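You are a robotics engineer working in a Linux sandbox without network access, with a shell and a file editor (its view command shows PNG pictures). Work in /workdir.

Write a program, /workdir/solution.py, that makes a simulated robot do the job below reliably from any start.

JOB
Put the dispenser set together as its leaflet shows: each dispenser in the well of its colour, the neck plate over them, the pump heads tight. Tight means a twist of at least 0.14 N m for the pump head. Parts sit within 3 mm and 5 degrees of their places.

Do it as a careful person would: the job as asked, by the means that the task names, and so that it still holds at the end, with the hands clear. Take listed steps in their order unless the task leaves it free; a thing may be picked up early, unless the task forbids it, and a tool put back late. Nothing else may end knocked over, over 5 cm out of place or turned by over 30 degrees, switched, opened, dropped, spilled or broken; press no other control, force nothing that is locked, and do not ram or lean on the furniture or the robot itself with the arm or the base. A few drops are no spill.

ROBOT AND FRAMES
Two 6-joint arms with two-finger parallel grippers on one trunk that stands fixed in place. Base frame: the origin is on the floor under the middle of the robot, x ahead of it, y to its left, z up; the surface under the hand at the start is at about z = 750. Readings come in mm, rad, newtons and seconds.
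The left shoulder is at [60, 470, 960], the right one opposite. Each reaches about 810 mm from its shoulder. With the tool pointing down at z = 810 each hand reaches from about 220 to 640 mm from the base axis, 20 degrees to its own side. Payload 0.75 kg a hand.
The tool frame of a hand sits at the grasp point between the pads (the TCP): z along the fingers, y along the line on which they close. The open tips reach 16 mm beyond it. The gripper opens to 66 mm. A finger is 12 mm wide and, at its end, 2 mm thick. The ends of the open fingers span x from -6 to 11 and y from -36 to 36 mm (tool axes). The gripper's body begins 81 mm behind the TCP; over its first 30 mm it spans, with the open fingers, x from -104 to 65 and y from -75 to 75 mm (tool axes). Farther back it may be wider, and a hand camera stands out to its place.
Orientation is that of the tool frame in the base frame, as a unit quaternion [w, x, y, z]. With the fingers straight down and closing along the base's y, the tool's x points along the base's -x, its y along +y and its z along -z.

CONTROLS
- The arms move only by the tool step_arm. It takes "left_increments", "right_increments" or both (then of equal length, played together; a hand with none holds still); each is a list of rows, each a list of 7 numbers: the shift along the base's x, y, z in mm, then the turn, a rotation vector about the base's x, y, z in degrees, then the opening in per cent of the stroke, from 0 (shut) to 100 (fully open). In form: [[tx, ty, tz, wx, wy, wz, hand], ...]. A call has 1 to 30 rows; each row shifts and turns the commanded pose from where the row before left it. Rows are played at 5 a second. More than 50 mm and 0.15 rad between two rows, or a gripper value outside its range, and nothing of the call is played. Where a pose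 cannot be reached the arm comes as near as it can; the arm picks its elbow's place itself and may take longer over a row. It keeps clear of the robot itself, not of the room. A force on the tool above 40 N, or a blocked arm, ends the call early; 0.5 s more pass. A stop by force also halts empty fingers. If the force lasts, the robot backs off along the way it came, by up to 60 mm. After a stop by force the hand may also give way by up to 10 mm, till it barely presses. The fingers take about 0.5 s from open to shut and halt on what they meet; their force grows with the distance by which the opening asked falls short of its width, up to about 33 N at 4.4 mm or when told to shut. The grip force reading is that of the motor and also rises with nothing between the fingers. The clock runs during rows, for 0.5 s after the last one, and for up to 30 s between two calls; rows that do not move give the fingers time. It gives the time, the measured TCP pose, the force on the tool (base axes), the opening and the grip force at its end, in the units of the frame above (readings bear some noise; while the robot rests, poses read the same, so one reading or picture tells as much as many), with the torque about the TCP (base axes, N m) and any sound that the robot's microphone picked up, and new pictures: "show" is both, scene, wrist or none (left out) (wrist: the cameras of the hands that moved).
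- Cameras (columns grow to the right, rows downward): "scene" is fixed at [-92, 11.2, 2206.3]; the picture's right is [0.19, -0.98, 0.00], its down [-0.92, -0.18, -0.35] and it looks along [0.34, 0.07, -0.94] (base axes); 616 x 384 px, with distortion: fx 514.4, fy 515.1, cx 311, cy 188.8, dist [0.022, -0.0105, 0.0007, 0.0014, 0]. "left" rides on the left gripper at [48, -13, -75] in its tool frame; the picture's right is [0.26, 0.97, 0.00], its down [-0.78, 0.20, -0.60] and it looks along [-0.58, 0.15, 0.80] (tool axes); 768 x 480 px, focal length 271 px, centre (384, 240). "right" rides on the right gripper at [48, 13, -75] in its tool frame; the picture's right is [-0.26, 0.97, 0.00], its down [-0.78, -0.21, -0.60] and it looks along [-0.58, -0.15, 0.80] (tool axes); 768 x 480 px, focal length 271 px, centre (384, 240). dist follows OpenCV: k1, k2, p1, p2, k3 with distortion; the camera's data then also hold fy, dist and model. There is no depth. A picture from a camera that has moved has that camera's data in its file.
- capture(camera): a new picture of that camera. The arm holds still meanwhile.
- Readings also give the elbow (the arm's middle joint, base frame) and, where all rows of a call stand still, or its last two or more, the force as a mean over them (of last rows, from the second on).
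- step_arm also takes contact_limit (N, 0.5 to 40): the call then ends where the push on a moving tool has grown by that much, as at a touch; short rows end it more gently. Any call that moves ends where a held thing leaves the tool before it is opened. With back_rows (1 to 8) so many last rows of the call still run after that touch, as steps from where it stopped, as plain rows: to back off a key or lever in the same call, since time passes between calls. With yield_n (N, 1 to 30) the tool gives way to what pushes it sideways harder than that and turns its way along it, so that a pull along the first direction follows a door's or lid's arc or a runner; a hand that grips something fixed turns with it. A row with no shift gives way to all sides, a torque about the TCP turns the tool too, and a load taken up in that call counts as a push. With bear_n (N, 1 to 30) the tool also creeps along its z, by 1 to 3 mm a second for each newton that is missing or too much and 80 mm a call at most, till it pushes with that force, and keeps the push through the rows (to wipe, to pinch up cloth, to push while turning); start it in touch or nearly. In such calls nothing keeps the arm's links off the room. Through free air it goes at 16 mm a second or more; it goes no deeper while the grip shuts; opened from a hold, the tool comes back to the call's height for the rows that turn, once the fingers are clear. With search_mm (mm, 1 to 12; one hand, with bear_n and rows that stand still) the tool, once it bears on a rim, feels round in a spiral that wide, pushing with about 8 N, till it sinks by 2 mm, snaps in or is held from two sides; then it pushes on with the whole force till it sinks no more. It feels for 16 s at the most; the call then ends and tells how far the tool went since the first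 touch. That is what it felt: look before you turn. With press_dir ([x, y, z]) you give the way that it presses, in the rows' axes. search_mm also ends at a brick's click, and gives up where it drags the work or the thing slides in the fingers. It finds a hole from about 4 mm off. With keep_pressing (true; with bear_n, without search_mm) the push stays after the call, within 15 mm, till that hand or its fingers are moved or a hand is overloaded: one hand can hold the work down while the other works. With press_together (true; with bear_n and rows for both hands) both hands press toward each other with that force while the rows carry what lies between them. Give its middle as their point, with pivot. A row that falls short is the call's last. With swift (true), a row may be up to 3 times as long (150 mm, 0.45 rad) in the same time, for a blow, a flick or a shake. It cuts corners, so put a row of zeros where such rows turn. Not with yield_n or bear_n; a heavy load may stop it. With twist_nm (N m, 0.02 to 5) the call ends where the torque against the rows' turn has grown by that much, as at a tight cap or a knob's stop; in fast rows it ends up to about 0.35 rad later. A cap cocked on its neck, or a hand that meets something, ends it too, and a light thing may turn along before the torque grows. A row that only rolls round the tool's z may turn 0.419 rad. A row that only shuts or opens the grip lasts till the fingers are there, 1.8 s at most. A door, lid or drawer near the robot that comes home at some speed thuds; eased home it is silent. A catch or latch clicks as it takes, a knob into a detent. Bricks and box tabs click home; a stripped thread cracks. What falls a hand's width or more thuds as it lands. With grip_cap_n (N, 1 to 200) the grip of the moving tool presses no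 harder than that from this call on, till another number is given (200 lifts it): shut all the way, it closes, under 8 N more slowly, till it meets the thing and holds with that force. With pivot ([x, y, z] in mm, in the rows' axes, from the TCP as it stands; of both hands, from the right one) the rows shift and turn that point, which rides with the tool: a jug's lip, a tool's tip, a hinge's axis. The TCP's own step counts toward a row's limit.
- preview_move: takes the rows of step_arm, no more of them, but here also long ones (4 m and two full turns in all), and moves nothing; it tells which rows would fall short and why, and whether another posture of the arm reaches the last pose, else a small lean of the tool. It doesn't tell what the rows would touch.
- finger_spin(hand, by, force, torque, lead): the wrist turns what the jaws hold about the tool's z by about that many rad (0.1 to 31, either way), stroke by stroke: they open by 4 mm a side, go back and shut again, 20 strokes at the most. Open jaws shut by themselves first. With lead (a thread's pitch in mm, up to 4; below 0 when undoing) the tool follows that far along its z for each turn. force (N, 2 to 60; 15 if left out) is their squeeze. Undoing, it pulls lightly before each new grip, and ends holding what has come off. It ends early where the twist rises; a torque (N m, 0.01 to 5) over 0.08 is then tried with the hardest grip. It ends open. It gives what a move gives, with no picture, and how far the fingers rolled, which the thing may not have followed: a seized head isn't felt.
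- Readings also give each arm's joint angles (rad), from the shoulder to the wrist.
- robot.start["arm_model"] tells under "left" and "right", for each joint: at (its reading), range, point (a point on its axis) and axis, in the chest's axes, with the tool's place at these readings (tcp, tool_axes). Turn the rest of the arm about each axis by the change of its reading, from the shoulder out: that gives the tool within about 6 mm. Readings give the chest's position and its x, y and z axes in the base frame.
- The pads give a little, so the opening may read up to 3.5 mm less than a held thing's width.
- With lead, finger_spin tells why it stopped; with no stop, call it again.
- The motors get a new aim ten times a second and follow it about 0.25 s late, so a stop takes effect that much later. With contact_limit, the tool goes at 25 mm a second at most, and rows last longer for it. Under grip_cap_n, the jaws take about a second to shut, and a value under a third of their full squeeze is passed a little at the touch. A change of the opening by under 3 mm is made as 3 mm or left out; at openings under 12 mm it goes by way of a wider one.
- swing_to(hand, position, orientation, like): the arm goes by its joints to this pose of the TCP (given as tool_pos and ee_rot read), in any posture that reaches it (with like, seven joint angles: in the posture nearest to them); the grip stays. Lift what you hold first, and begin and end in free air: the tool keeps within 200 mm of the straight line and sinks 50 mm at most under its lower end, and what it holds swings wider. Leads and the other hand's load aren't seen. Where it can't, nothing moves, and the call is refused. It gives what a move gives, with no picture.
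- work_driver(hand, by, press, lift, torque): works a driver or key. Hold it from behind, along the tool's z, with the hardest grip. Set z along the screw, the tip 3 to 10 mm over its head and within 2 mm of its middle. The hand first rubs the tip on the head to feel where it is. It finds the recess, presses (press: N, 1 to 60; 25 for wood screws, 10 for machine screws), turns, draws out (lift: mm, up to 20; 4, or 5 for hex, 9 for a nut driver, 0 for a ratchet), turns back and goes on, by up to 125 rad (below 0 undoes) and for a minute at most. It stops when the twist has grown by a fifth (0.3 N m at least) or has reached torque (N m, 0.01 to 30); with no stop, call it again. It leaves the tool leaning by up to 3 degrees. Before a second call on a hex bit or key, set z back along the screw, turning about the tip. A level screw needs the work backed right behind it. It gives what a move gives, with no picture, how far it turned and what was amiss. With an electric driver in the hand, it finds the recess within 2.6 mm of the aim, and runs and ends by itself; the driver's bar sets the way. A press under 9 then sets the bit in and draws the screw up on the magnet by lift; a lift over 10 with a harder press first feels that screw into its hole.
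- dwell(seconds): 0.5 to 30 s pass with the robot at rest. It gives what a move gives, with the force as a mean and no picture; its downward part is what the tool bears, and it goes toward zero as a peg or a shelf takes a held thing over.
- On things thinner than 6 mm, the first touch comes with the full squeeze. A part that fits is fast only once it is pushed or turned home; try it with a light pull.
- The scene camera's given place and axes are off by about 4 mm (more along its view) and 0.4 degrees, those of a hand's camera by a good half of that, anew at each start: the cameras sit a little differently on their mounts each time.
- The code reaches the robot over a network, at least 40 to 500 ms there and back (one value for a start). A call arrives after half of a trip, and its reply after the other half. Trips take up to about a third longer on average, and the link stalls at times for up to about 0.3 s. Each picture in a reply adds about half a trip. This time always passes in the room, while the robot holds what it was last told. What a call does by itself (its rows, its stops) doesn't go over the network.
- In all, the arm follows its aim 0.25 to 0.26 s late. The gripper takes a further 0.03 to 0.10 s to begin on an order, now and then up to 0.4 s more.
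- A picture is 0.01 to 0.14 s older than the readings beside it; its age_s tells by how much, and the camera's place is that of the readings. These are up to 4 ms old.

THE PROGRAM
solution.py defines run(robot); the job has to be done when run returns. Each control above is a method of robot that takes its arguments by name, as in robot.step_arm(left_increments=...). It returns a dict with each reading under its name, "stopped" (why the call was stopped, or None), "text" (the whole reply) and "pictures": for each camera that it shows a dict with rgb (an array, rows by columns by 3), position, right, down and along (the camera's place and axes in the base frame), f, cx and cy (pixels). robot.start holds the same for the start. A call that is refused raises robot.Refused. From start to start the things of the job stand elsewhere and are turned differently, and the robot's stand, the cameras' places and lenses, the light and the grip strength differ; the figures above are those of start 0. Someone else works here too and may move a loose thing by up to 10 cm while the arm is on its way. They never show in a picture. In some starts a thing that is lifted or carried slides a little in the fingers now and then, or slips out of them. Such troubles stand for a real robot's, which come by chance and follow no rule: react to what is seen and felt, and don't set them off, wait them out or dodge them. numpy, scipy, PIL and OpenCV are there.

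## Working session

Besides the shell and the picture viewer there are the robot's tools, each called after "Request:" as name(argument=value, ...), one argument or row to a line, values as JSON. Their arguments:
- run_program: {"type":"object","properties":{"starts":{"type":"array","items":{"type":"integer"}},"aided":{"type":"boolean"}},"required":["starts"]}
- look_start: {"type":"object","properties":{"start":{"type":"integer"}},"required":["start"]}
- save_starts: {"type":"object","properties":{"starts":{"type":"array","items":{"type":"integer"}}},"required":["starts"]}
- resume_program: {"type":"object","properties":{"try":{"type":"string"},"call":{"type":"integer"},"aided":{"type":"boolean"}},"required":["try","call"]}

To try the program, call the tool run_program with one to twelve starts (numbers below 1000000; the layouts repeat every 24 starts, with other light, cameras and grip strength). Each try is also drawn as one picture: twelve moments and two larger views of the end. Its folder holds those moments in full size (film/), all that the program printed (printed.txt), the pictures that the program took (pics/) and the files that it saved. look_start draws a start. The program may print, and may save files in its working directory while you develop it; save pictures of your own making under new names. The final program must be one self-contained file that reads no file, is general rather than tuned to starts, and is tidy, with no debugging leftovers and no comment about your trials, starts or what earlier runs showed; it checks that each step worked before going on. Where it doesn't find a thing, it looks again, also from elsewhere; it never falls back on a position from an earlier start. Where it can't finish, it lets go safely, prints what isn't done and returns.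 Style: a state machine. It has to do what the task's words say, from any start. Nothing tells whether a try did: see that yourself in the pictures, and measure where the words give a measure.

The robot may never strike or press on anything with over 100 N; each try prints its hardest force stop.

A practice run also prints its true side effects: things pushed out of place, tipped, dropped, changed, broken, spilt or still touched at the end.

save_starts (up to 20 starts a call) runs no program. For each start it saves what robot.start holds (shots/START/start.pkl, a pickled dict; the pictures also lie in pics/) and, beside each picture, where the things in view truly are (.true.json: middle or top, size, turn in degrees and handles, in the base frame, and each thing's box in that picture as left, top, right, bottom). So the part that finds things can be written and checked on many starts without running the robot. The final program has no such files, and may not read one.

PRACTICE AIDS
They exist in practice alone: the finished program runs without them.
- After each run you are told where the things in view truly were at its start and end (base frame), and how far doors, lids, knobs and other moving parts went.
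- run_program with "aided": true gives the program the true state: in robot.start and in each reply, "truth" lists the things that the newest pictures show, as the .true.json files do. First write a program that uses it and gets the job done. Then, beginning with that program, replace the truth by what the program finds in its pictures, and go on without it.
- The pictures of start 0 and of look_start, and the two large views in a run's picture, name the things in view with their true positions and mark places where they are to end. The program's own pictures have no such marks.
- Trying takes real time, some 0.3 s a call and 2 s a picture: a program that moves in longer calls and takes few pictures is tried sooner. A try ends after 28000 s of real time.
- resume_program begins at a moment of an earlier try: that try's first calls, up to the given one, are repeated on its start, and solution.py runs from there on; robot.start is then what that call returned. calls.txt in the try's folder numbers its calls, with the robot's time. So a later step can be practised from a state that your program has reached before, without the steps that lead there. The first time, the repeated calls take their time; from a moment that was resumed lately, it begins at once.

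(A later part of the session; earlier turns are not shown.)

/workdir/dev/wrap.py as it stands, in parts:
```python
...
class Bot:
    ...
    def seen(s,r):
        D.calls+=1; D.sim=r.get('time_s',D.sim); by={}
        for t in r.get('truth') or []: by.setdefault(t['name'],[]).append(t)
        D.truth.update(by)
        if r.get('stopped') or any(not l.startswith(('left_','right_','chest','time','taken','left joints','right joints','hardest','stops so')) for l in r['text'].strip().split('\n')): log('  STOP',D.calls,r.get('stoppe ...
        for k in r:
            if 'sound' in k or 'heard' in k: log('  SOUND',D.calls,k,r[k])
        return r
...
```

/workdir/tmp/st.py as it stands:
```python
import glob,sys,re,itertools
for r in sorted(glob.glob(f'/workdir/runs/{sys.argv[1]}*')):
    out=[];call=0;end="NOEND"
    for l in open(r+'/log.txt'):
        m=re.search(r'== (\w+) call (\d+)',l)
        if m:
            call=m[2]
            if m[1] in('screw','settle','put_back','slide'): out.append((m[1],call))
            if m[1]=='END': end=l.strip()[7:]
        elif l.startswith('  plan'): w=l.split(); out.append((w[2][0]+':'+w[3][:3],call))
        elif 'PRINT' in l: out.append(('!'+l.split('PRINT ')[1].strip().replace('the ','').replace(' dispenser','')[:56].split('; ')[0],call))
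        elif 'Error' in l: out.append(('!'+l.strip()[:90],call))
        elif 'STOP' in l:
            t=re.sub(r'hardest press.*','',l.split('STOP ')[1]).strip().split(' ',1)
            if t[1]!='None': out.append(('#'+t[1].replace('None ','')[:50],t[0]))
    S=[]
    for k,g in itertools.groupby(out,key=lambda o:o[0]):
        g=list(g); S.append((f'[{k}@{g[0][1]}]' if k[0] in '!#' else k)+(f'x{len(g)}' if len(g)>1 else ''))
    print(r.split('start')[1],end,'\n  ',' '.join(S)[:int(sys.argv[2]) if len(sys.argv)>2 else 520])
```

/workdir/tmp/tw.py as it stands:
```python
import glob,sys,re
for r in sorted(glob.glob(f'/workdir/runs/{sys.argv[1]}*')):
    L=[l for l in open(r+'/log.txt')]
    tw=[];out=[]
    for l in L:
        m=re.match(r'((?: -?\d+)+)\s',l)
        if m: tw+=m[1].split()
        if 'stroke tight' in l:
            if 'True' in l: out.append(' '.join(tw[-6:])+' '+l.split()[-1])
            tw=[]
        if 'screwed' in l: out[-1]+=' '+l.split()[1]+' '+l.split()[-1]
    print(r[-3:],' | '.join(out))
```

Request:
run_program(
  starts=[145,147,149,151,152,153,154,159,160,164,166,167],
  aided=true,
)

```text
start 145: the program ran to its end; ended at 2011 s after 1248 calls; force stops 0; side effects: none; picture: runs/034_start145/film.png
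truly, at the start (base frame, mm): dispenser caddy middle [499.0, 27.0, 779.0], turned -105.0 degrees; shampoo dispenser middle [458.0, 405.0, 806.0], turned 174.0 degrees; shower gel dispenser middle [449.0, 200.0, 814.0], turned -176.0 degrees; body lotion dispenser middle [357.0, 340.0, 814.0], turned 35.0 degrees; neck plate middle [327.0, 77.0, 761.0], turned -81.0 degrees; pump head middle [378.0, -172.0, 764.0], turned -109.0 degrees; pump head middle [529.0, 154.0, 774.0], turned 154.0 degrees; pump head middle [501.0, -137.0, 774.0], turned 65.0 degrees; work board middle [452.0, 100.0, 785.0], turned -90.0 degrees; blue towel middle [437.0, -312.0, 771.0], its own corners [[443.0, -267.0, 753.0], [511.0, -379.0, 753.0], [442.0, -430.0, 758.0], [334.0, -227.0, 754.0]], 29% lying open; white box middle [712.0, -50.0, 825.0], turned -93.0 degrees
truly, at the end (base frame, mm): dispenser caddy middle [394.0, 113.0, 779.0], turned -77.0 degrees; shampoo dispenser middle [381.0, 170.0, 822.0], turned -168.0 degrees; shower gel dispenser middle [394.0, 113.0, 822.0], turned -167.0 degrees; body lotion dispenser middle [408.0, 57.0, 822.0], turned 12.0 degrees; neck plate middle [394.0, 113.0, 858.0], turned -76.0 degrees; pump head middle [403.0, 57.0, 857.0], turned -99.0 degrees; pump head middle [393.0, 117.0, 857.0], turned -157.0 degrees; pump head middle [383.0, 174.0, 857.0], turned 157.0 degrees; blue towel middle [437.0, -312.0, 771.0], its own corners [[443.0, -267.0, 753.0], [511.0, -379.0, 753.0], [442.0, -430.0, 758.0], [334.0, -227.0, 754.0]], 29% lying open; yellow t-shirt middle [423.0, 674.0, 784.0], its own corners (two of the hem, then the upper outer ends) [[327.0, 642.0, 753.0], [419.0, 639.0, 751.0], [492.0, 602.0, 754.0], [389.0, 769.0,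 751.0]], the middle of its top edge [518.0, 714.0, 761.0], 23% lying open

start 147: the program ran to its end; ended at 1858 s after 1096 calls; force stops 0; side effects: none; picture: runs/034_start147/film.png
truly, at the start (base frame, mm): dispenser caddy middle [534.0, 69.0, 779.0], turned -91.0 degrees; shampoo dispenser middle [587.0, 257.0, 814.0], turned -17.0 degrees; shower gel dispenser middle [444.0, 183.0, 814.0], turned -155.0 degrees; body lotion dispenser middle [505.0, 310.0, 814.0], turned -105.0 degrees; neck plate middle [454.0, 47.0, 762.0], turned 94.0 degrees; pump head middle [513.0, -103.0, 775.0], turned -146.0 degrees; pump head middle [368.0, -6.0, 770.0], turned 60.0 degrees; pump head middle [566.0, -71.0, 774.0], turned 64.0 degrees; work board middle [489.0, 70.0, 785.0], turned -91.0 degrees; blue towel middle [487.0, -312.0, 771.0], its own corners [[493.0, -267.0, 753.0], [561.0, -379.0, 753.0], [492.0, -430.0, 758.0], [384.0, -227.0, 754.0]], 29% lying open; dispenser set leaflet middle [685.0, 585.0, 883.0], turned -90.0 degrees; yellow t-shirt middle [473.0, 674.0, 784.0], its own corners (two of the hem, then the upper outer ends) [[377.0, 642.0, 753.0], [469.0, 639.0, 751.0], [542.0, 602.0, 754.0], [439.0, 769.0, 751.0]], the middle of its top edge [568.0, 714.0, 761.0], 23% lying open
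truly, at the end (base frame, mm): dispenser caddy middle [425.0, 122.0, 779.0], turned -84.0 degrees; shampoo dispenser middle [419.0, 180.0, 822.0], turned -86.0 degrees; shower gel dispenser middle [424.0, 123.0, 822.0], turned 96.0 degrees; body lotion dispenser middle [430.0, 64.0, 822.0], turned 6.0 degrees; neck plate middle [425.0, 122.0, 858.0], turned 96.0 degrees; pump head middle [422.0, 177.0, 857.0], turned 54.0 degrees; pump head middle [426.0, 127.0, 857.0], turned 160.0 degrees; pump head middle [429.0, 69.0, 857.0], turned -168.0 degrees; blue towel middle [487.0, -312.0, 771.0], its own corners [[493.0, -267.0, 753.0], [561.0, -379.0, 753.0], [492.0, -430.0, 758.0], [384.0, -227.0, 754.0]], 29% lying open

start 149: the program ran to its end; ended at 1864 s after 1087 calls; force stops 0; side effects: none; picture: runs/034_start149/film.png
truly, at the start (base frame, mm): dispenser caddy middle [387.0, -34.0, 779.0], turned -103.0 degrees; shampoo dispenser middle [307.0, 115.0, 814.0], turned 89.0 degrees; shower gel dispenser middle [435.0, 108.0, 814.0], turned -132.0 degrees; body lotion dispenser middle [413.0, 207.0, 814.0], turned 162.0 degrees; neck plate middle [242.0, 18.0, 762.0], turned -90.0 degrees; pump head middle [285.0, -96.0, 770.0], turned -3.0 degrees; pump head middle [283.0, 14.0, 769.0], turned -5.0 degrees; pump head middle [436.0, -260.0, 767.0], turned 40.0 degrees; work board middle [352.0, 0.0, 785.0], turned -90.0 degrees; blue towel middle [337.0, -412.0, 771.0], its own corners [[343.0, -367.0, 753.0], [411.0, -479.0, 753.0], [342.0, -530.0, 758.0], [234.0, -327.0, 754.0]], 29% lying open; white box middle [612.0, -150.0, 825.0], turned -93.0 degrees; dispenser set leaflet middle [535.0, 485.0, 883.0], turned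 -90.0 degrees
truly, at the end (base frame, mm): dispenser caddy middle [387.0, -34.0, 779.0], turned -103.0 degrees; shampoo dispenser middle [400.0, 22.0, 822.0], turned -14.0 degrees; shower gel dispenser middle [387.0, -35.0, 822.0], turned -103.0 degrees; body lotion dispenser middle [374.0, -91.0, 822.0], turned 76.0 degrees; neck plate middle [387.0, -35.0, 858.0], turned -103.0 degrees; pump head middle [377.0, -88.0, 857.0], turned 136.0 degrees; pump head middle [389.0, -31.0, 857.0], turned 144.0 degrees; pump head middle [401.0, 17.0, 857.0], turned 3.0 degrees; blue towel middle [337.0, -412.0, 771.0], its own corners [[343.0, -367.0, 753.0], [411.0, -479.0, 753.0], [342.0, -530.0, 758.0], [234.0, -327.0, 754.0]], 29% lying open; yellow t-shirt middle [323.0, 574.0, 784.0], its own corners (two of the hem, then the upper outer ends) [[227.0, 542.0, 753.0], [319.0, 539.0, 751.0], [392.0, 502.0, 754.0], [289.0, 669.0, 751.0]], the middle of its top edge [418.0, 614.0, 761.0], 23% lying open; dispenser set leaflet middle [535.0, 485.0, 883.0], turned -90.0 degrees

start 151: the program ran to its end; ended at 2117 s after 785 calls; force stops 0; side effects: none; picture: runs/034_start151/film.png
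truly, at the start (base frame, mm): dispenser caddy middle [522.0, 115.0, 779.0], turned -74.0 degrees; shampoo dispenser middle [333.0, 142.0, 814.0], turned -136.0 degrees; shower gel dispenser middle [391.0, 368.0, 772.0], turned -54.0 degrees; body lotion dispenser middle [428.0, 176.0, 814.0], turned -82.0 degrees; neck plate middle [419.0, 48.0, 762.0], turned 89.0 degrees; pump head middle [473.0, -53.0, 770.0], turned 177.0 degrees; pump head middle [330.0, -155.0, 767.0], turned -90.0 degrees; pump head middle [457.0, -225.0, 761.0], turned -113.0 degrees; work board middle [452.0, 50.0, 785.0], turned -90.0 degrees; blue towel middle [437.0, -362.0, 771.0], its own corners [[443.0, -317.0, 753.0], [511.0, -429.0, 753.0], [442.0, -480.0, 758.0], [334.0, -277.0, 754.0]], 29% lying open
truly, at the end (base frame, mm): dispenser caddy middle [522.0, 115.0, 779.0], turned -74.0 degrees; shampoo dispenser middle [506.0, 171.0, 822.0], turned 106.0 degrees; shower gel dispenser middle [522.0, 114.0, 822.0], turned -74.0 degrees; body lotion dispenser middle [538.0, 60.0, 822.0], turned -74.0 degrees; neck plate middle [520.0, 106.0, 882.0], turned -91.0 degrees; pump head middle [473.0, -53.0, 771.0], turned 177.0 degrees; pump head middle [330.0, -155.0, 767.0], turned -90.0 degrees; pump head middle [457.0, -225.0, 762.0], turned -113.0 degrees; blue towel middle [437.0, -362.0, 771.0], its own corners [[443.0, -317.0, 753.0], [511.0, -429.0, 753.0], [442.0, -480.0, 758.0], [334.0, -277.0, 754.0]], 29% lying open; yellow t-shirt middle [423.0, 624.0, 784.0], its own corners (two of the hem, then the upper outer ends) [[327.0, 592.0, 753.0], [419.0, 589.0, 751.0], [492.0, 552.0, 754.0], [389.0, 719.0, 751.0]], the middle of its top edge [518.0, 664.0, 761.0], 23%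 lying open

start 152: the program ran to its end; ended at 1778 s after 1185 calls; force stops 0; side effects: none; picture: runs/034_start152/film.png
truly, at the start (base frame, mm): dispenser caddy middle [430.0, -44.0, 779.0], turned -91.0 degrees; shampoo dispenser middle [437.0, 89.0, 814.0], turned 93.0 degrees; shower gel dispenser middle [567.0, 59.0, 772.0], turned -44.0 degrees; body lotion dispenser middle [359.0, 151.0, 814.0], turned 148.0 degrees; neck plate middle [306.0, 1.0, 762.0], turned 100.0 degrees; pump head middle [330.0, -266.0, 814.0], turned 169.0 degrees; pump head middle [381.0, -201.0, 774.0], turned 61.0 degrees; pump head middle [369.0, -66.0, 770.0], turned -3.0 degrees; work board middle [385.0, -43.0, 785.0], turned -91.0 degrees; blue towel middle [387.0, -462.0, 771.0], its own corners [[393.0, -417.0, 753.0], [461.0, -529.0, 753.0], [392.0, -580.0, 758.0], [284.0, -377.0, 754.0]], 29% lying open; white box middle [662.0, -200.0, 825.0], turned -93.0 degrees
truly, at the end (base frame, mm): dispenser caddy middle [380.0, -17.0, 779.0], turned -94.0 degrees; shampoo dispenser middle [384.0, 40.0, 822.0], turned 175.0 degrees; shower gel dispenser middle [381.0, -17.0, 822.0], turned 85.0 degrees; body lotion dispenser middle [377.0, -75.0, 822.0], turned 85.0 degrees; neck plate middle [381.0, -18.0, 858.0], turned 87.0 degrees; pump head middle [379.0, -71.0, 857.0], turned 149.0 degrees; pump head middle [388.0, 42.0, 857.0], turned 114.0 degrees; pump head middle [380.0, -13.0, 857.0], turned -179.0 degrees; yellow t-shirt middle [373.0, 524.0, 784.0], its own corners (two of the hem, then the upper outer ends) [[277.0, 492.0, 753.0], [369.0, 489.0, 751.0], [442.0, 452.0, 754.0], [339.0, 619.0, 751.0]], the middle of its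 top edge [468.0, 564.0, 761.0], 23% lying open; blue towel middle [387.0, -462.0, 771.0], its own corners [[393.0, -417.0, 753.0], [461.0, -529.0, 753.0], [392.0, -580.0, 758.0], [284.0, -377.0, 754.0]], 29% lying open; dispenser set leaflet middle [587.0, 456.0, 883.0], turned -92.0 degrees; work board middle [387.0, -43.0, 785.0], turned -91.0 degrees

start 153: the program ran to its end; ended at 2101 s after 1260 calls; force stops 0; side effects: none; picture: runs/034_start153/film.png
truly, at the start (base frame, mm): dispenser caddy middle [418.0, 69.0, 779.0], turned 79.0 degrees; shampoo dispenser middle [507.0, 285.0, 814.0], turned -7.0 degrees; shower gel dispenser middle [361.0, 360.0, 772.0], turned 74.0 degrees; body lotion dispenser middle [358.0, 237.0, 814.0], turned -27.0 degrees; neck plate middle [332.0, -65.0, 762.0], turned 0.0 degrees; pump head middle [321.0, -88.0, 784.0], turned -110.0 degrees; pump head middle [401.0, -123.0, 771.0], turned -109.0 degrees; pump head middle [349.0, -229.0, 762.0], turned -115.0 degrees; work board middle [402.0, 50.0, 785.0], turned -90.0 degrees; blue towel middle [387.0, -362.0, 771.0], its own corners [[393.0, -317.0, 753.0], [461.0, -429.0, 753.0], [392.0, -480.0, 758.0], [284.0, -277.0, 754.0]], 29% lying open
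truly, at the end (base frame, mm): dispenser caddy middle [407.0, 82.0, 779.0], turned 64.0 degrees; shampoo dispenser middle [381.0, 30.0, 822.0], turned 152.0 degrees; shower gel dispenser middle [407.0, 81.0, 822.0], turned 154.0 degrees; body lotion dispenser middle [432.0, 134.0, 822.0], turned 153.0 degrees; neck plate middle [407.0, 83.0, 858.0], turned -116.0 degrees; pump head middle [411.0, 79.0, 857.0], turned 61.0 degrees; pump head middle [382.0, 35.0, 857.0], turned 171.0 degrees; pump head middle [437.0, 133.0, 857.0], turned 70.0 degrees; blue towel middle [387.0, -362.0, 771.0], its own corners [[393.0, -317.0, 753.0], [461.0, -429.0, 753.0], [392.0, -480.0, 758.0], [284.0, -277.0, 754.0]], 29% lying open; yellow t-shirt middle [373.0, 624.0, 784.0], its own corners (two of the hem, then the upper outer ends) [[277.0, 592.0, 753.0], [369.0, 589.0, 751.0], [442.0, 552.0, 754.0], [339.0, 719.0, 751.0]], the middle of its top edge [468.0, 664.0, 761.0], 23% lying open; dispenser set leaflet middle [584.0, 561.0, 883.0], turned -89.0 degrees

start 154: the program ran to its end; ended at 1966 s after 1242 calls; force stops 0; side effects: none; picture: runs/034_start154/film.png
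truly, at the start (base frame, mm): dispenser caddy middle [407.0, 159.0, 779.0], turned 33.0 degrees; shampoo dispenser middle [588.0, 289.0, 772.0], turned -88.0 degrees; shower gel dispenser middle [296.0, 349.0, 814.0], turned 78.0 degrees; body lotion dispenser middle [405.0, 317.0, 814.0], turned 82.0 degrees; neck plate middle [407.0, -43.0, 762.0], turned -14.0 degrees; pump head middle [274.0, -51.0, 769.0], turned -142.0 degrees; pump head middle [320.0, 12.0, 770.0], turned -161.0 degrees; pump head middle [432.0, -172.0, 765.0], turned -97.0 degrees; work board middle [402.0, 100.0, 785.0], turned -90.0 degrees; dispenser set leaflet middle [575.0, 594.0, 883.0], turned -90.0 degrees; blue towel middle [387.0, -312.0, 771.0], its own corners [[393.0, -267.0, 753.0], [461.0, -379.0, 753.0], [392.0, -430.0, 758.0], [284.0, -227.0, 754.0]], 29% lying open; white box middle [662.0, -50.0, 825.0], turned -93.0 degrees; yellow t-shirt middle [373.0, 674.0, 784.0], its own corners (two of the hem, then the upper outer ends) [[277.0, 642.0, 753.0], [369.0, 639.0, 751.0], [442.0, 602.0, 754.0], [339.0, 769.0, 751.0]], the middle of its top edge [468.0, 714.0, 761.0], 23% lying open
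truly, at the end (base frame, mm): dispenser caddy middle [407.0, 159.0, 779.0], turned 33.0 degrees; shampoo dispenser middle [358.0, 127.0, 822.0], turned -58.0 degrees; shower gel dispenser middle [407.0, 159.0, 822.0], turned -57.0 degrees; body lotion dispenser middle [455.0, 191.0, 822.0], turned 122.0 degrees; neck plate middle [406.0, 160.0, 858.0], turned 33.0 degrees; pump head middle [460.0, 190.0, 857.0], turned 72.0 degrees; pump head middle [405.0, 163.0, 857.0], turned -149.0 degrees; pump head middle [358.0, 132.0, 857.0], turned -174.0 degrees; blue towel middle [387.0, -312.0, 771.0], its own corners [[393.0, -267.0, 753.0], [461.0, -379.0, 753.0], [392.0, -430.0, 758.0], [284.0, -227.0, 754.0]], 29% lying open; yellow t-shirt middle [373.0, 674.0, 784.0], its own corners (two of the hem, then the upper outer ends) [[277.0, 642.0, 753.0], [369.0, 639.0, 751.0], [442.0, 602.0, 754.0], [339.0, 769.0, 751.0]], the middle of its top edge [468.0, 714.0, 761.0], 23% lying open; dispenser set leaflet middle [575.0, 594.0, 883.0], turned -90.0 degrees

start 159: the program ran to its end; ended at 3287 s after 1644 calls; force stops 0; side effects: none; picture: runs/034_start159/film.png
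truly, at the start (base frame, mm): dispenser caddy middle [424.0, 36.0, 779.0], turned 86.0 degrees; shampoo dispenser middle [242.0, 178.0, 814.0], turned 151.0 degrees; shower gel dispenser middle [293.0, 271.0, 814.0], turned -12.0 degrees; body lotion dispenser middle [477.0, 303.0, 812.0], turned -45.0 degrees; neck plate middle [272.0, 23.0, 762.0], turned 99.0 degrees; pump head middle [299.0, -87.0, 770.0], turned -106.0 degrees; pump head middle [284.0, 97.0, 779.0], turned -2.0 degrees; pump head middle [294.0, 21.0, 777.0], turned 16.0 degrees; work board middle [335.0, 82.0, 785.0], turned -91.0 degrees; blue towel middle [337.0, -312.0, 771.0], its own corners [[343.0, -267.0, 753.0], [411.0, -379.0, 753.0], [342.0, -430.0, 758.0], [234.0, -227.0, 754.0]], 29% lying open; white box middle [612.0, -50.0, 825.0], turned -93.0 degrees
truly, at the end (base frame, mm): dispenser caddy middle [363.0, 63.0, 779.0], turned 85.0 degrees; shampoo dispenser middle [358.0, 5.0, 822.0], turned -6.0 degrees; shower gel dispenser middle [362.0, 62.0, 822.0], turned 85.0 degrees; body lotion dispenser middle [368.0, 121.0, 822.0], turned 174.0 degrees; neck plate middle [364.0, 63.0, 858.0], turned -94.0 degrees; pump head middle [371.0, 118.0, 857.0], turned 52.0 degrees; pump head middle [365.0, 66.0, 857.0], turned 140.0 degrees; pump head middle [361.0, 2.0, 857.0], turned 44.0 degrees; blue towel middle [337.0, -312.0, 771.0], its own corners [[343.0, -267.0, 753.0], [411.0, -379.0, 753.0], [342.0, -430.0, 758.0], [234.0, -227.0, 754.0]], 29% lying open; dispenser set leaflet middle [531.0, 584.0, 883.0], turned -88.0 degrees; yellow t-shirt middle [323.0, 674.0, 784.0], its own corners (two of the hem, then the upper outer ends) [[227.0, 642.0, 753.0], [319.0, 639.0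, 751.0], [392.0, 602.0, 754.0], [289.0, 769.0, 751.0]], the middle of its top edge [418.0, 714.0, 761.0], 23% lying open

start 160: the program ran to its end; ended at 1705 s after 1117 calls; force stops 0; side effects: none; picture: runs/034_start160/film.png
truly, at the start (base frame, mm): dispenser caddy middle [534.0, 82.0, 779.0], turned -89.0 degrees; shampoo dispenser middle [505.0, 208.0, 814.0], turned 177.0 degrees; shower gel dispenser middle [420.0, 203.0, 814.0], turned -60.0 degrees; body lotion dispenser middle [597.0, 282.0, 814.0], turned 162.0 degrees; neck plate middle [415.0, -6.0, 762.0], turned -47.0 degrees; pump head middle [425.0, 91.0, 770.0], turned -52.0 degrees; pump head middle [495.0, -191.0, 762.0], turned -104.0 degrees; pump head middle [496.0, -51.0, 784.0], turned -64.0 degrees; work board middle [489.0, 81.0, 785.0], turned -89.0 degrees; blue towel middle [487.0, -312.0, 771.0], its own corners [[493.0, -267.0, 753.0], [561.0, -379.0, 753.0], [492.0, -430.0, 758.0], [384.0, -227.0, 754.0]], 29% lying open
truly, at the end (base frame, mm): dispenser caddy middle [474.0, 134.0, 779.0], turned -119.0 degrees; shampoo dispenser middle [502.0, 185.0, 822.0], turned 150.0 degrees; shower gel dispenser middle [474.0, 134.0, 822.0], turned 150.0 degrees; body lotion dispenser middle [447.0, 83.0, 822.0], turned 150.0 degrees; neck plate middle [474.0, 134.0, 858.0], turned -118.0 degrees; pump head middle [442.0, 83.0, 857.0], turned -82.0 degrees; pump head middle [507.0, 185.0, 857.0], turned 82.0 degrees; pump head middle [476.0, 130.0, 857.0], turned 20.0 degrees; blue towel middle [487.0, -312.0, 771.0], its own corners [[493.0, -267.0, 753.0], [561.0, -379.0, 753.0], [492.0, -430.0, 758.0], [384.0, -227.0, 754.0]], 29% lying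 open

start 164: the program ran to its end; ended at 1766 s after 1115 calls; force stops 0; side effects: none; picture: runs/034_start164/film.png
truly, at the start (base frame, mm): dispenser caddy middle [491.0, -12.0, 779.0], turned -89.0 degrees; shampoo dispenser middle [622.0, 144.0, 772.0], turned 84.0 degrees; shower gel dispenser middle [379.0, 103.0, 814.0], turned -61.0 degrees; body lotion dispenser middle [487.0, 134.0, 814.0], turned 122.0 degrees; neck plate middle [323.0, -51.0, 761.0], turned 98.0 degrees; pump head middle [408.0, 11.0, 770.0], turned -174.0 degrees; pump head middle [427.0, -242.0, 813.0], turned -124.0 degrees; pump head middle [445.0, -136.0, 773.0], turned -32.0 degrees; work board middle [446.0, -12.0, 785.0], turned -89.0 degrees; blue towel middle [437.0, -412.0, 771.0], its own corners [[443.0, -367.0, 753.0], [511.0, -479.0, 753.0], [442.0, -530.0, 758.0], [334.0, -327.0, 754.0]], 29% lying open
truly, at the end (base frame, mm): dispenser caddy middle [426.0, 131.0, 779.0], turned -27.0 degrees; shampoo dispenser middle [374.0, 157.0, 822.0], turned 152.0 degrees; shower gel dispenser middle [426.0, 130.0, 822.0], turned 63.0 degrees; body lotion dispenser middle [478.0, 105.0, 822.0], turned 152.0 degrees; neck plate middle [426.0, 131.0, 858.0], turned -26.0 degrees; pump head middle [430.0, 128.0, 857.0], turned 60.0 degrees; pump head middle [370.0, 159.0, 857.0], turned -125.0 degrees; pump head middle [474.0, 107.0, 857.0], turned -117.0 degrees; blue towel middle [437.0, -412.0, 771.0], its own corners [[443.0, -367.0, 753.0], [511.0, -479.0, 753.0], [442.0, -530.0, 758.0], [334.0, -327.0, 754.0]], 29% lying open; yellow t-shirt middle [423.0, 574.0, 784.0], its own corners (two of the hem, then the upper outer ends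) [[327.0, 542.0, 753.0], [419.0, 539.0, 751.0], [492.0, 502.0, 754.0], [389.0, 669.0, 751.0]], the middle of its top edge [518.0, 614.0, 761.0], 23% lying open; dispenser set leaflet middle [626.0, 487.0, 883.0], turned -90.0 degrees

start 166: the program ran to its end; ended at 2124 s after 1297 calls; force stops 0; side effects: none; picture: runs/034_start166/film.png
truly, at the start (base frame, mm): dispenser caddy middle [397.0, 100.0, 779.0], turned -90.0 degrees; shampoo dispenser middle [345.0, 345.0, 814.0], turned 147.0 degrees; shower gel dispenser middle [537.0, 249.0, 772.0], turned 111.0 degrees; body lotion dispenser middle [309.0, 259.0, 814.0], turned 151.0 degrees; neck plate middle [248.0, 99.0, 762.0], turned -108.0 degrees; pump head middle [424.0, -173.0, 761.0], turned -104.0 degrees; pump head middle [252.0, 90.0, 782.0], turned -35.0 degrees; pump head middle [444.0, -52.0, 770.0], turned -105.0 degrees; work board middle [352.0, 100.0, 785.0], turned -90.0 degrees; white box middle [612.0, -50.0, 825.0], turned -93.0 degrees; dispenser set leaflet middle [534.0, 579.0, 883.0], turned -90.0 degrees; blue towel middle [337.0, -312.0, 771.0], its own corners [[343.0, -267.0, 753.0], [411.0, -379.0, 753.0], [342.0, -430.0, 758.0], [234.0, -227.0, 754.0]], 29% lying open; yellow t-shirt middle [323.0, 674.0, 784.0], its own corners (two of the hem, then the upper outer ends) [[227.0, 642.0, 753.0], [319.0, 639.0, 751.0], [392.0, 602.0, 754.0], [289.0, 769.0, 751.0]], the middle of its top edge [418.0, 714.0, 761.0], 23% lying open
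truly, at the end (base frame, mm): dispenser caddy middle [377.0, 120.0, 779.0], turned -81.0 degrees; shampoo dispenser middle [368.0, 178.0, 822.0], turned 8.0 degrees; shower gel dispenser middle [377.0, 121.0, 822.0], turned 9.0 degrees; body lotion dispenser middle [386.0, 63.0, 822.0], turned 98.0 degrees; neck plate middle [377.0, 121.0, 858.0], turned -81.0 degrees; pump head middle [384.0, 68.0, 857.0], turned -159.0 degrees; pump head middle [374.0, 117.0, 857.0], turned -45.0 degrees; pump head middle [370.0, 182.0, 857.0], turned 155.0 degrees; blue towel middle [337.0, -312.0, 771.0], its own corners [[343.0, -267.0, 753.0], [411.0, -379.0, 753.0], [342.0, -430.0, 758.0], [234.0, -227.0, 754.0]], 29% lying open; dispenser set leaflet middle [534.0, 579.0, 883.0], turned -90.0 degrees; yellow t-shirt middle [323.0, 674.0, 784.0], its own corners (two of the hem, then the upper outer ends) [[227.0, 642.0, 753.0], [319.0, 639.0, 751.0], [392.0, 602.0, 754.0], [289.0, 769.0, 751.0]], the middle of its top edge [418.0, 714.0, 761.0], 23% lying open

start 167: the program ran to its end; ended at 1999 s after 1216 calls; force stops 0; side effects: none; picture: runs/034_start167/film.png
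truly, at the start (base frame, mm): dispenser caddy middle [493.0, -33.0, 779.0], turned -54.0 degrees; shampoo dispenser middle [467.0, 194.0, 814.0], turned 157.0 degrees; shower gel dispenser middle [382.0, 100.0, 814.0], turned -177.0 degrees; body lotion dispenser middle [386.0, 259.0, 772.0], turned 105.0 degrees; neck plate middle [382.0, -50.0, 762.0], turned -90.0 degrees; pump head middle [541.0, -347.0, 766.0], turned 117.0 degrees; pump head middle [468.0, -196.0, 770.0], turned 89.0 degrees; pump head middle [332.0, -177.0, 770.0], turned 70.0 degrees; work board middle [452.0, -50.0, 785.0], turned -90.0 degrees
truly, at the end (base frame, mm): dispenser caddy middle [393.0, 22.0, 779.0], turned -80.0 degrees; shampoo dispenser middle [383.0, 79.0, 822.0], turned 99.0 degrees; shower gel dispenser middle [393.0, 22.0, 822.0], turned 100.0 degrees; body lotion dispenser middle [403.0, -35.0, 822.0], turned 99.0 degrees; neck plate middle [394.0, 22.0, 858.0], turned 100.0 degrees; pump head middle [405.0, -31.0, 857.0], turned 147.0 degrees; pump head middle [383.0, 84.0, 857.0], turned 175.0 degrees; pump head middle [394.0, 26.0, 857.0], turned 169.0 degrees; yellow t-shirt middle [423.0, 524.0, 784.0], its own corners (two of the hem, then the upper outer ends) [[327.0, 492.0, 753.0], [419.0, 489.0, 751.0], [492.0, 452.0, 754.0], [389.0, 619.0, 751.0]], the middle of its top edge [518.0, 564.0, 761.0], 23% lying open; blue towel middle [437.0, -462.0, 771.0], its own corners [[443.0, -417.0, 753.0], [511.0, -529.0, 753.0], [442.0, -580.0, 758.0], [334.0, -377.0, 754.0]], 29% lying open; dispenser set leaflet middle [635.0, 435.0, 883.0], turned -90.0 degrees
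```

```bash
cd /workdir && python3 tmp/st.py 034 900; python3 tmp/tw.py 034
```

```text
145 call 1248 sim 2011.3 real 2353 cpu 114 
   l:pur l:orax2 r:ora l:tea r:nec l:cad slide [!SLIDE: pump head is not where it was@471] l:pum screw r:pum screw r:pum l:pumx3 screw [!The set is put together.@1237]
147 call 1096 sim 1858.0 real 2217 cpu 109 
   l:pur l:ora l:tea l:nec l:cad slide r:pum screw r:pum l:pum screw r:pum l:pum screw [!The set is put together.@1084]
149 call 1087 sim 1863.8 real 2139 cpu 85 
   l:pur l:ora l:tea l:pum r:nec l:pum screw r:pum screw r:pum l:pum screw [!The set is put together.@1077]
151 call 785 sim 2116.7 real 1909 cpu 182 
   [#head pan, tilt: [0.108, 0.892]@3]x70 l:ora [#head pan, tilt: [0.108, 0.892]@114]x46 l:pur [#head pan, tilt: [0.108, 0.892]@173]x45 l:tea [#head pan, tilt: [0.108, 0.892]@229]x46 l:nec [#head pan, tilt: [0.108, 0.892]@288]x16 [#stopped in row 17 (left hand): the held thing left@308] [!CARRY: left arm was stopped: stopped in row 17 (left han@306] [#head pan, tilt: [0.108, 0.892]@309]x49 [!LOOK_AGAIN: a orange was not found@311] [#head pan, tilt: [0.108, 0.892]@383]x37 [!LOOK_AGAIN: a orange was not found@382] [#head pan, tilt: [0.108, 0.892]@441]x37 [!LOOK_AGAIN: a orange was not found@440] [#head pan, tilt: [0.108, 0.892]@500]x28 [!LOOK_AGAIN: a orange was not found@499] [#head pan, tilt: [0.108, 0.892]@547]x33 [!LOOK_AGAIN: a orange was not found@546] [#head pan, tilt: [0.108, 0.892]@600]x29 [!LOOK_AGAIN: a orange was not found@599] [#head pan, tilt: [0.108, 0.892]@643]x26 [!LOOK_AGAIN
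152 call 1185 sim 1778.0 real 2178 cpu 119 
   r:pur l:tea l:orax2 r:nec l:pum l:cad slide l:pum screw r:pum screw r:pum l:pum screw [!The set is put together.@1170]
153 call 1260 sim 2100.5 real 2384 cpu 124 
   l:ora l:tea l:pur l:pum l:nec l:cad slide l:pum screw [!SCREW: hand did not get round pump head@499] screw r:pum l:pum screw r:pumx3 screw [!The set is put together.@1246]
154 call 1242 sim 1966.3 real 2305 cpu 121 
   l:tea slide l:teax2 l:pur [!LIFT: purple does not lie in fingers as it should@288] put_back l:pur l:ora l:pum l:nec l:pum screw r:pum screw l:pumx2 screw [!The set is put together.@1228]
159 call 1644 sim 3286.8 real 3443 cpu 181 
   [!SURVEY: a purple was not found@0] [!LOOK_AGAIN: a purple was not found@114]x5 [!LOOK_AGAIN: caddy's labels could not be read@330] l:tea l:ora l:pur l:pumx3 l:nec l:cad slide l:pum screw l:pum [!PICK: pump head is not where it was@1050] l:pum screw l:pum [!RELEASE: pump head is not where it was@1350] l:pum screw [!The set is put together.@1632]
160 call 1117 sim 1704.5 real 1938 cpu 113 
   l:pur l:ora l:tea l:pum l:nec l:pum l:cad slide l:pum screw r:pum screw r:pum l:pum screw [!The set is put together.@1104]
164 call 1115 sim 1765.9 real 2276 cpu 107 
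   l:pur l:ora l:teax2 r:nec l:cad slide l:pum screw r:pum screw r:pumx2 screw [!The set is put together.@1101]
166 call 1297 sim 2123.5 real 2513 cpu 137 
   l:ora l:pur l:ora l:tea [!LIFT: teal does not lie in fingers as it should@304] put_back l:tea l:pum [#stopped in row 3 (left hand): the held thing left @434] [!LIFT: left arm was stopped: stopped in row 3 (left hand)@432] l:nec r:pum [!PICK: pump head is not where it was@530] r:pum screw r:pum screw l:cad slide r:pum l:pum screw [!The set is put together.@1284]
167 call 1216 sim 1998.9 real 2417 cpu 116 
   l:pur l:ora l:tea l:necx2 l:cad slide r:pum screw r:pumx2 screw r:pumx4 screw [!The set is put together.@1204]
145 11 27 28 32 27 z-5.6 z-5.8 z857.0 | 13 15 22 27 27 17 z-5.6 z-5.4 z857.0 | 6 21 24 23 33 32 z-5.9 z-5.3 z857.0
147 4 10 24 28 31 22 z-6.1 z-6.3 z857.0 | 6 14 22 27 29 22 z-5.9 z-5.4 z857.0 | 27 21 z-6.4 z-5.8 z857.0
149 32 35 z-5.9 z-6.1 z857.0 | 23 40 38 z-6.2 z-6.0 z857.0 | 4 15 16 23 30 16 z-5.9 z-6.0 z857.0
151 
152 19 19 3 z-6.7 z-6.3 z857.0 | 12 18 13 22 29 20 z-6.7 z-6.2 z857.0 | 17 16 22 21 13 -5 z-6.2 z-5.9 z857.0
153 3 6 18 21 28 18 z-5.9 z-5.9 z857.0 | 4 13 19 20 30 21 z-5.7 z-5.8 z857.0 | 5 9 25 27 21 8 z-6.1 z-5.5 z857.0
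154 21 22 19 22 18 9 z-6.5 z-5.7 z857.0 | 8 9 24 26 28 16 z-6.2 z-6.3 z857.0 | 21 20 15 z-5.6 z-5.8 z857.0
159 22 17 17 20 18 3 z-6.9 z-6.1 z857.0 | 20 28 17 z-5.7 z-5.6 z857.0 | 16 21 22 9 z-5.9 z-5.8 z857.0
160 0 7 22 28 18 z-5.4 z-5.3 z857.0 | 4 17 18 24 26 12 z-5.7 z-6.1 z857.0 | 19 18 25 23 14 -2 z-6.1 z-6.1 z857.0
164 3 6 20 24 25 17 z-6.2 z-6.4 z857.0 | 3 17 26 29 28 24 z-6.3 z-6.2 z857.0 | 1 8 22 27 24 12 z-5.8 z-6.3 z857.0
166 19 22 25 17 20 4 z-5.9 z-5.9 z857.0 | 18 13 22 20 16 8 z-5.9 z-5.8 z857.0 | 21 25 17 9 31 24 z-7.4 z-6.7 z857.0
167 13 21 23 21 27 14 z-5.9 z-6.1 z857.0 | 4 16 21 28 30 21 z-5.6 z-5.3 z857.0 | 5 13 16 24 28 26 z-5.9 z-6.6 z857.0
```

```bash
cd /workdir && sed -i "s/'left joints','right joints','hardest','stops so'/'left joints','right joints','hardest','stops so','head pan'/g" dev/wrap.py && sed -i '/head pan, tilt: \[0.108, 0.892\]$/{/STOP [0-9]* None/d}' runs/034_start151/log.txt && python3 tmp/st.py 034_start151 1500; grep -n "^==" runs/034_start151/log.txt | sed -n '18,40p'; sed -n '/== pick call 28/,/== look_again call 382/p' runs/034_start151/log.txt | cut -c1-190 | head -90
```

```text
151 call 785 sim 2116.7 real 1909 cpu 182 
   l:ora l:pur l:tea l:nec [#stopped in row 17 (left hand): the held thing left@308] [!CARRY: left arm was stopped: stopped in row 17 (left han@306] [!LOOK_AGAIN: a orange was not found@311]x9 [!Not done: a teal is not in its place@784]
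102:== lower call 265 sim 562.1 real 642 cpu 50
108:== release call 276 sim 570.0 real 656 cpu 51
115:== choose call 287 sim 581.8 real 673 cpu 51
117:== pick call 287 sim 581.8 real 674 cpu 52
126:== lift call 302 sim 613.0 real 698 cpu 53
130:== carry call 306 sim 616.9 real 704 cpu 53
133:== recover call 308 sim 626.9 real 713 cpu 53
135:== look_again call 311 sim 631.5 real 716 cpu 53
186:== recover call 382 sim 830.5 real 882 cpu 70
187:== look_again call 382 sim 830.5 real 882 cpu 70
229:== recover call 440 sim 1009.7 real 1021 cpu 86
230:== look_again call 440 sim 1009.7 real 1021 cpu 86
272:== recover call 499 sim 1189.0 real 1161 cpu 101
273:== look_again call 499 sim 1189.0 real 1161 cpu 101
319:== recover call 546 sim 1336.2 real 1279 cpu 115
320:== look_again call 546 sim 1336.2 real 1279 cpu 115
342:== recover call 599 sim 1499.9 real 1412 cpu 133
343:== look_again call 599 sim 1499.9 real 1412 cpu 133
363:== recover call 642 sim 1625.9 real 1502 cpu 140
364:== look_again call 642 sim 1625.9 real 1502 cpu 140
385:== recover call 682 sim 1753.4 real 1597 cpu 147
386:== look_again call 682 sim 1753.4 real 1597 cpu 147
408:== recover call 735 sim 1937.4 real 1752 cpu 164
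== pick call 287 sim 581.8 real 674 cpu 52
   glide r 4mm to [ 270. -400. 1080.] calls 0 left 4.1 dF [0. 0. 0.] o66.1 #288
   glide r 4mm to [ 270. -400. 1080.] calls 0 left 4.1 dF [0. 0. 0.] o66.1 #288
   fit refit neck plate n2 q0.79 d[-0.  -0.  -0.1][-0.   0.4 -0.1] err[ 0.1 -0.8  1. ] tilt 1.2/0 z762.0
   glide l 2mm to [420.   43.2 822.1] calls 0 left 2.2 dF [0. 0. 0.] o60.6 #294
   glide l 2mm to [420.   43.2 822.1] calls 0 left 2.2 dF [0. 0. 0.] o60.6 #294
   fit confirm neck plate n1 q0.82 d[-0.   0.3  0.1][ 0.7 -0.1 -0.1] err[ 0.1 -0.4  1.1] tilt 1.0/0 z762.0
   fit refit neck plate n3 q0.78 d[-0.   0.1  0. ][-0.   0.  -0.1] err[ 0.1 -0.7  1. ] tilt 1.2/0 z762.0
   glide l 52mm to [419.1  46.3 772.2] calls 6 left 1.0 dF [ 12.2 -16.6   1.4] o60.6 #301
== lift call 302 sim 613.0 real 698 cpu 53
   glide l 45mm to [420.4  46.9 816.8] calls 3 left 3.5 dF [ 4.3 -4.2 -4.2] o41.5 #305
   fit measure_hold neck plate n1 q0.68 d[0.4 0.4 0.4][ 0.2 -0.2 -0.1] err[-0.1 -0.8  1. ] tilt 0.8/1 z811.0
  replan 3.0 left neck plate merit 12 w42/61 from [418.9  51.8 758.8] tilt 3 to [523.3 120.6 853.8] tilt 4 at [ 5.4 -0.4 12.6]
== carry call 306 sim 616.9 real 704 cpu 53
  STOP 308 stopped in row 17 (left hand): the held thing left the tool; the commanded pose is now the measured one head pan, tilt: [0.108, 0.892] | stopped in row 17 (left hand): the held th
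PRINT CARRY: the left arm was stopped: stopped in row 17 (left hand): the held thing left the tool; the commanded pose is now the measured one
== recover call 308 sim 626.9 real 713 cpu 53
   glide l 0mm to [521.5 121.8 938.5] calls 0 left 0.0 dF [0. 0. 0.] o11.9 #310
== look_again call 311 sim 631.5 real 716 cpu 53
   glide l 2mm to [ 270.  400. 1080.] calls 0 left 1.6 dF [0. 0. 0.] o65.8 #333
   glide l 2mm to [ 270.  400. 1080.] calls 0 left 1.6 dF [0. 0. 0.] o65.8 #333
   fit refit caddy n8 q0.57 d[-0.1  0.1  0. ][ 0.1 -0.  -0.3] err[0.6 0.8 0.1] tilt 0.5/0 z779.0
   glide r 3mm to [ 270. -400. 1080.] calls 0 left 3.5 dF [0. 0. 0.] o66.1 #355
   glide r 3mm to [ 270. -400. 1080.] calls 0 left 3.5 dF [0. 0. 0.] o66.1 #355
   reg q0.49 d[-0.4 -1.3 -0. ][0.4 0.  0.1] #357
   fit refit caddy n8 q0.53 d[-0.2 -0.3 -0.1][-0.   0.1 -0.1] err[ 0.4  0.5 -0.1] tilt 0.7/0 z779.0
   fit refit caddy n8 q0.53 d[-0.5  4.1 -0.2][-0.   0.1 -2.1] err[ 0.4  0.5 -0.1] tilt 0.7/0 z779.0
   fit refit caddy n8 q0.53 d[-3.3 -2.4 -0.1][-0.   0.  -5.9] err[ 0.4  0.5 -0.1] tilt 0.7/0 z779.0
   fit refit caddy n8 q0.53 d[ 7.9 -1.4 -0.2][-0.   0.1  5.9] err[ 0.4  0.5 -0.1] tilt 0.7/0 z779.0
   fit refit caddy n8 q0.34 d[-1.9 -6.4 -0.2][ 0.6 -0.5 -6. ] err[ 5.   3.1 -0.1] tilt 0.3/0 z779.0
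   fit refit caddy n8 q0.27 d[1.8 1.4 0.2][-0.1  0.4 -3. ] err[12.9  5.6  0.2] tilt 1.0/0 z779.0
   fit refit caddy n8 q0.53 d[ 0.5 -7.2 -0.1][-0.   0.1  1.4] err[ 0.4  0.5 -0.1] tilt 0.7/0 z779.0
   fit refit caddy n8 q0.31 d[-1.   6.4  0.4][-0.   0.1 -3.4] err[-4.9 -1.   0.4] tilt 0.7/0 z779.0
   fit refit caddy n8 q0.26 d[-6.  -0.4  0.1][-0.6  0.2 -0.5] err[14.9 -1.4  0.2] tilt 1.1/0 z779.0
   fit refit caddy n8 q0.28 d[ 4.3 -2.5  0.3][-0.2  0.3  3.3] err[-13.   -1.6   0.4] tilt 1.0/0 z779.0
   fit refit caddy n8 q0.32 d[ 1.5 -0.1 -0.2][ 0.1 -0.  -1.1] err[-3.1 12.6 -0.2] tilt 0.6/0 z779.0
   fit refit caddy n8 q0.25 d[ 3.5 -3.9  1.4][ 0.7 -0.1 -0.1] err[14.2 10.6  1.4] tilt 0.5/0 z779.0
   fit refit caddy n8 q0.34 d[ 6.6  3.8 -0.1][-0.2  0.4  1.2] err[-3.8 -1.  -0.1] tilt 1.1/0 z779.0
   fit refit caddy n8 q0.31 d[1.4 2.5 0. ][ 0.  -0.1  4.2] err[  4.6 -13.2   0.1] tilt 0.6/0 z779.0
   fit refit caddy n8 q0.26 d[4.6 2.  0.4][-0.4 -0.2 -0.2] err[-23.4  -4.4   0.5] tilt 0.6/0 z779.0
   fit refit caddy n8 q0.24 d[-4.1 -9.3  4.1][-0.5  0.  -1. ] err[ 8.5 19.   4.2] tilt 1.0/0 z779.0
   fit refit caddy n8 q0.32 d[-6.2  6.9  0. ][ 0.2 -0.3 -6.6] err[7.  3.  0.1] tilt 0.3/0 z779.0
   fit refit caddy n8 q0.22 d[0.3 1.6 4.3][ 0.2 -0.1  3.1] err[-35.  -10.8   4.3] tilt 0.5/0 z779.0
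   fit refit caddy n8 q0.25 d[1.4 0.3 1. ][-0.3 -0.1 -3.4] err[-19.7  -3.5   1. ] tilt 0.7/0 z779.0
   fit refit caddy n8 q0.24 d[-5.5  1.1  0.8][ 0.1 -0.1 -1.6] err[-15.2 -10.8   0.8] tilt 0.5/0 z779.0
   fit refit caddy n8 q0.25 d[-0.9 -4.2 -1.3][ 0.8  0.3 -7. ] err[ 8.5 17.1 -1.2] tilt 0.9/0 z779.0
   fit refit orange dispenser n7 q0.47 d[-0.  -0.5  0.1][-0.1  0.5 -0.2] err[ 0.8  1.2 -0. ] tilt 1.2/0 z822.0
   fit refit orange dispenser n7 q0.47 d[-0.  -0.5  0.1][-0.1  0.5 -0.2] err[ 0.8  1.2 -0. ] tilt 1.2/0 z822.0
   reg q0.46 d[ 0.2 -0.9  0.2][0.2 0.1 0.1] #362
   fit refit orange dispenser n8 q0.47 d[ 0.  -0.7  0.1][-0.1  0.3 -0.3] err[0.9 1.1 0. ] tilt 0.9/0 z822.0
   fit refit orange dispenser n8 q0.47 d[ 0.  -0.7  0.1][-0.1  0.3 -0.3] err[0.9 1.1 0. ] tilt 0.9/0 z822.0
   fit refit purple dispenser n8 q0.43 d[-0.   0.7  0. ][0.5 0.1 0.1] err[1.4 0.8 0. ] tilt 0.7/0 z822.0
   fit refit purple dispenser n8 q0.43 d[-0.   0.7  0. ][0.5 0.1 0.1] err[1.4 0.8 0. ] tilt 0.7/0 z822.0
   reg q0.46 d[ 0.  -0.7 -0.1][ 0.1 -0.   0.1] #367
   fit refit purple dispenser n8 q0.42 d[0.  0.7 0. ][ 0.5 -0.  -0.1] err[1.5 0.8 0. ] tilt 0.6/0 z822.0
   fit refit purple dispenser n8 q0.42 d[0.  0.7 0. ][ 0.5 -0.  -0.1] err[1.5 0.8 0. ] tilt 0.6/0 z822.0
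   fit refit pump head n8 q0.79 d[-11.4  10.9  -0.2][ 0.6 -0.5  0.1] err[ 0.7 -1.1  2.9] tilt 99.4/99 z767.0
   fit refit pump head n8 q0.79 d[-5.7  5.3 -0.2][ 0.6 -0.5  0.1] err[ 0.7 -1.1  2.9] tilt 99.4/99 z767.0
   fit refit pump head n8 q0.80 d[ 5.6 -5.7 -0.1][ 0.6 -0.5  0.1] err[ 0.7 -1.1  2.9] tilt 99.4/99 z767.0
   fit refit pump head n8 q0.35 d[ 5.2 -6.9 -5.3][ 4.2 -3.6 -2.8] err[-5.6  3.1 -2.3] tilt 104.2/99 z767.0
   fit refit pump head n4 q0.36 d[7.8 6.4 3.1][-0.8 -1.5 -0.6] err[ 2.3 -8.9  5.4] tilt 89.6/86 z762.0
   fit refit pump head n4 q0.42 d[ 2.6  3.2 10.9][ 0.1  0.4 -0.8] err[ 0.7 -5.  13.2] tilt 87.6/86 z762.0
   fit refit pump head n4 q0.66 d[-3.9 -5.6 -3.9][2.6 5.  1.6] err[ 1.5  0.5 -1.6] tilt 82.3/86 z762.0
   fit refit pump head n4 q0.28 d[1.5 2.4 1.9][-3.  -5.9  2.3] err[11.1 15.4  4.2] tilt 94.5/86 z762.0
   fit refit pump head n8 q0.27 d[ 7.3 -1.  -2.9][-3.4  0.3 12.2] err[-7.9 -1.3 -2.6] tilt 93.7/90 z771.0
   fit refit pump head n8 q0.71 d[ 8.2 -0.3 -0.3][0.1 0.  0.2] err[ 0.9 -0.2 -0.1] tilt 90.3/90 z771.0
   fit refit pump head n8 q0.71 d[-7.8  0.6 -0.3][0.1 0.  0.2] err[ 0.9 -0.2 -0.1] tilt 90.3/90 z771.0
   fit refit pump head n8 q0.31 d[-13.7   1.    2.7][ 4.6 -0.3 -3.7] err[3.1 0.2 3. ] tilt 85.8/90 z771.0
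PRINT LOOK_AGAIN: a orange dispenser was not found
== recover call 382 sim 830.5 real 882 cpu 70
== look_again call 382 sim 830.5 real 882 cpu 70
```

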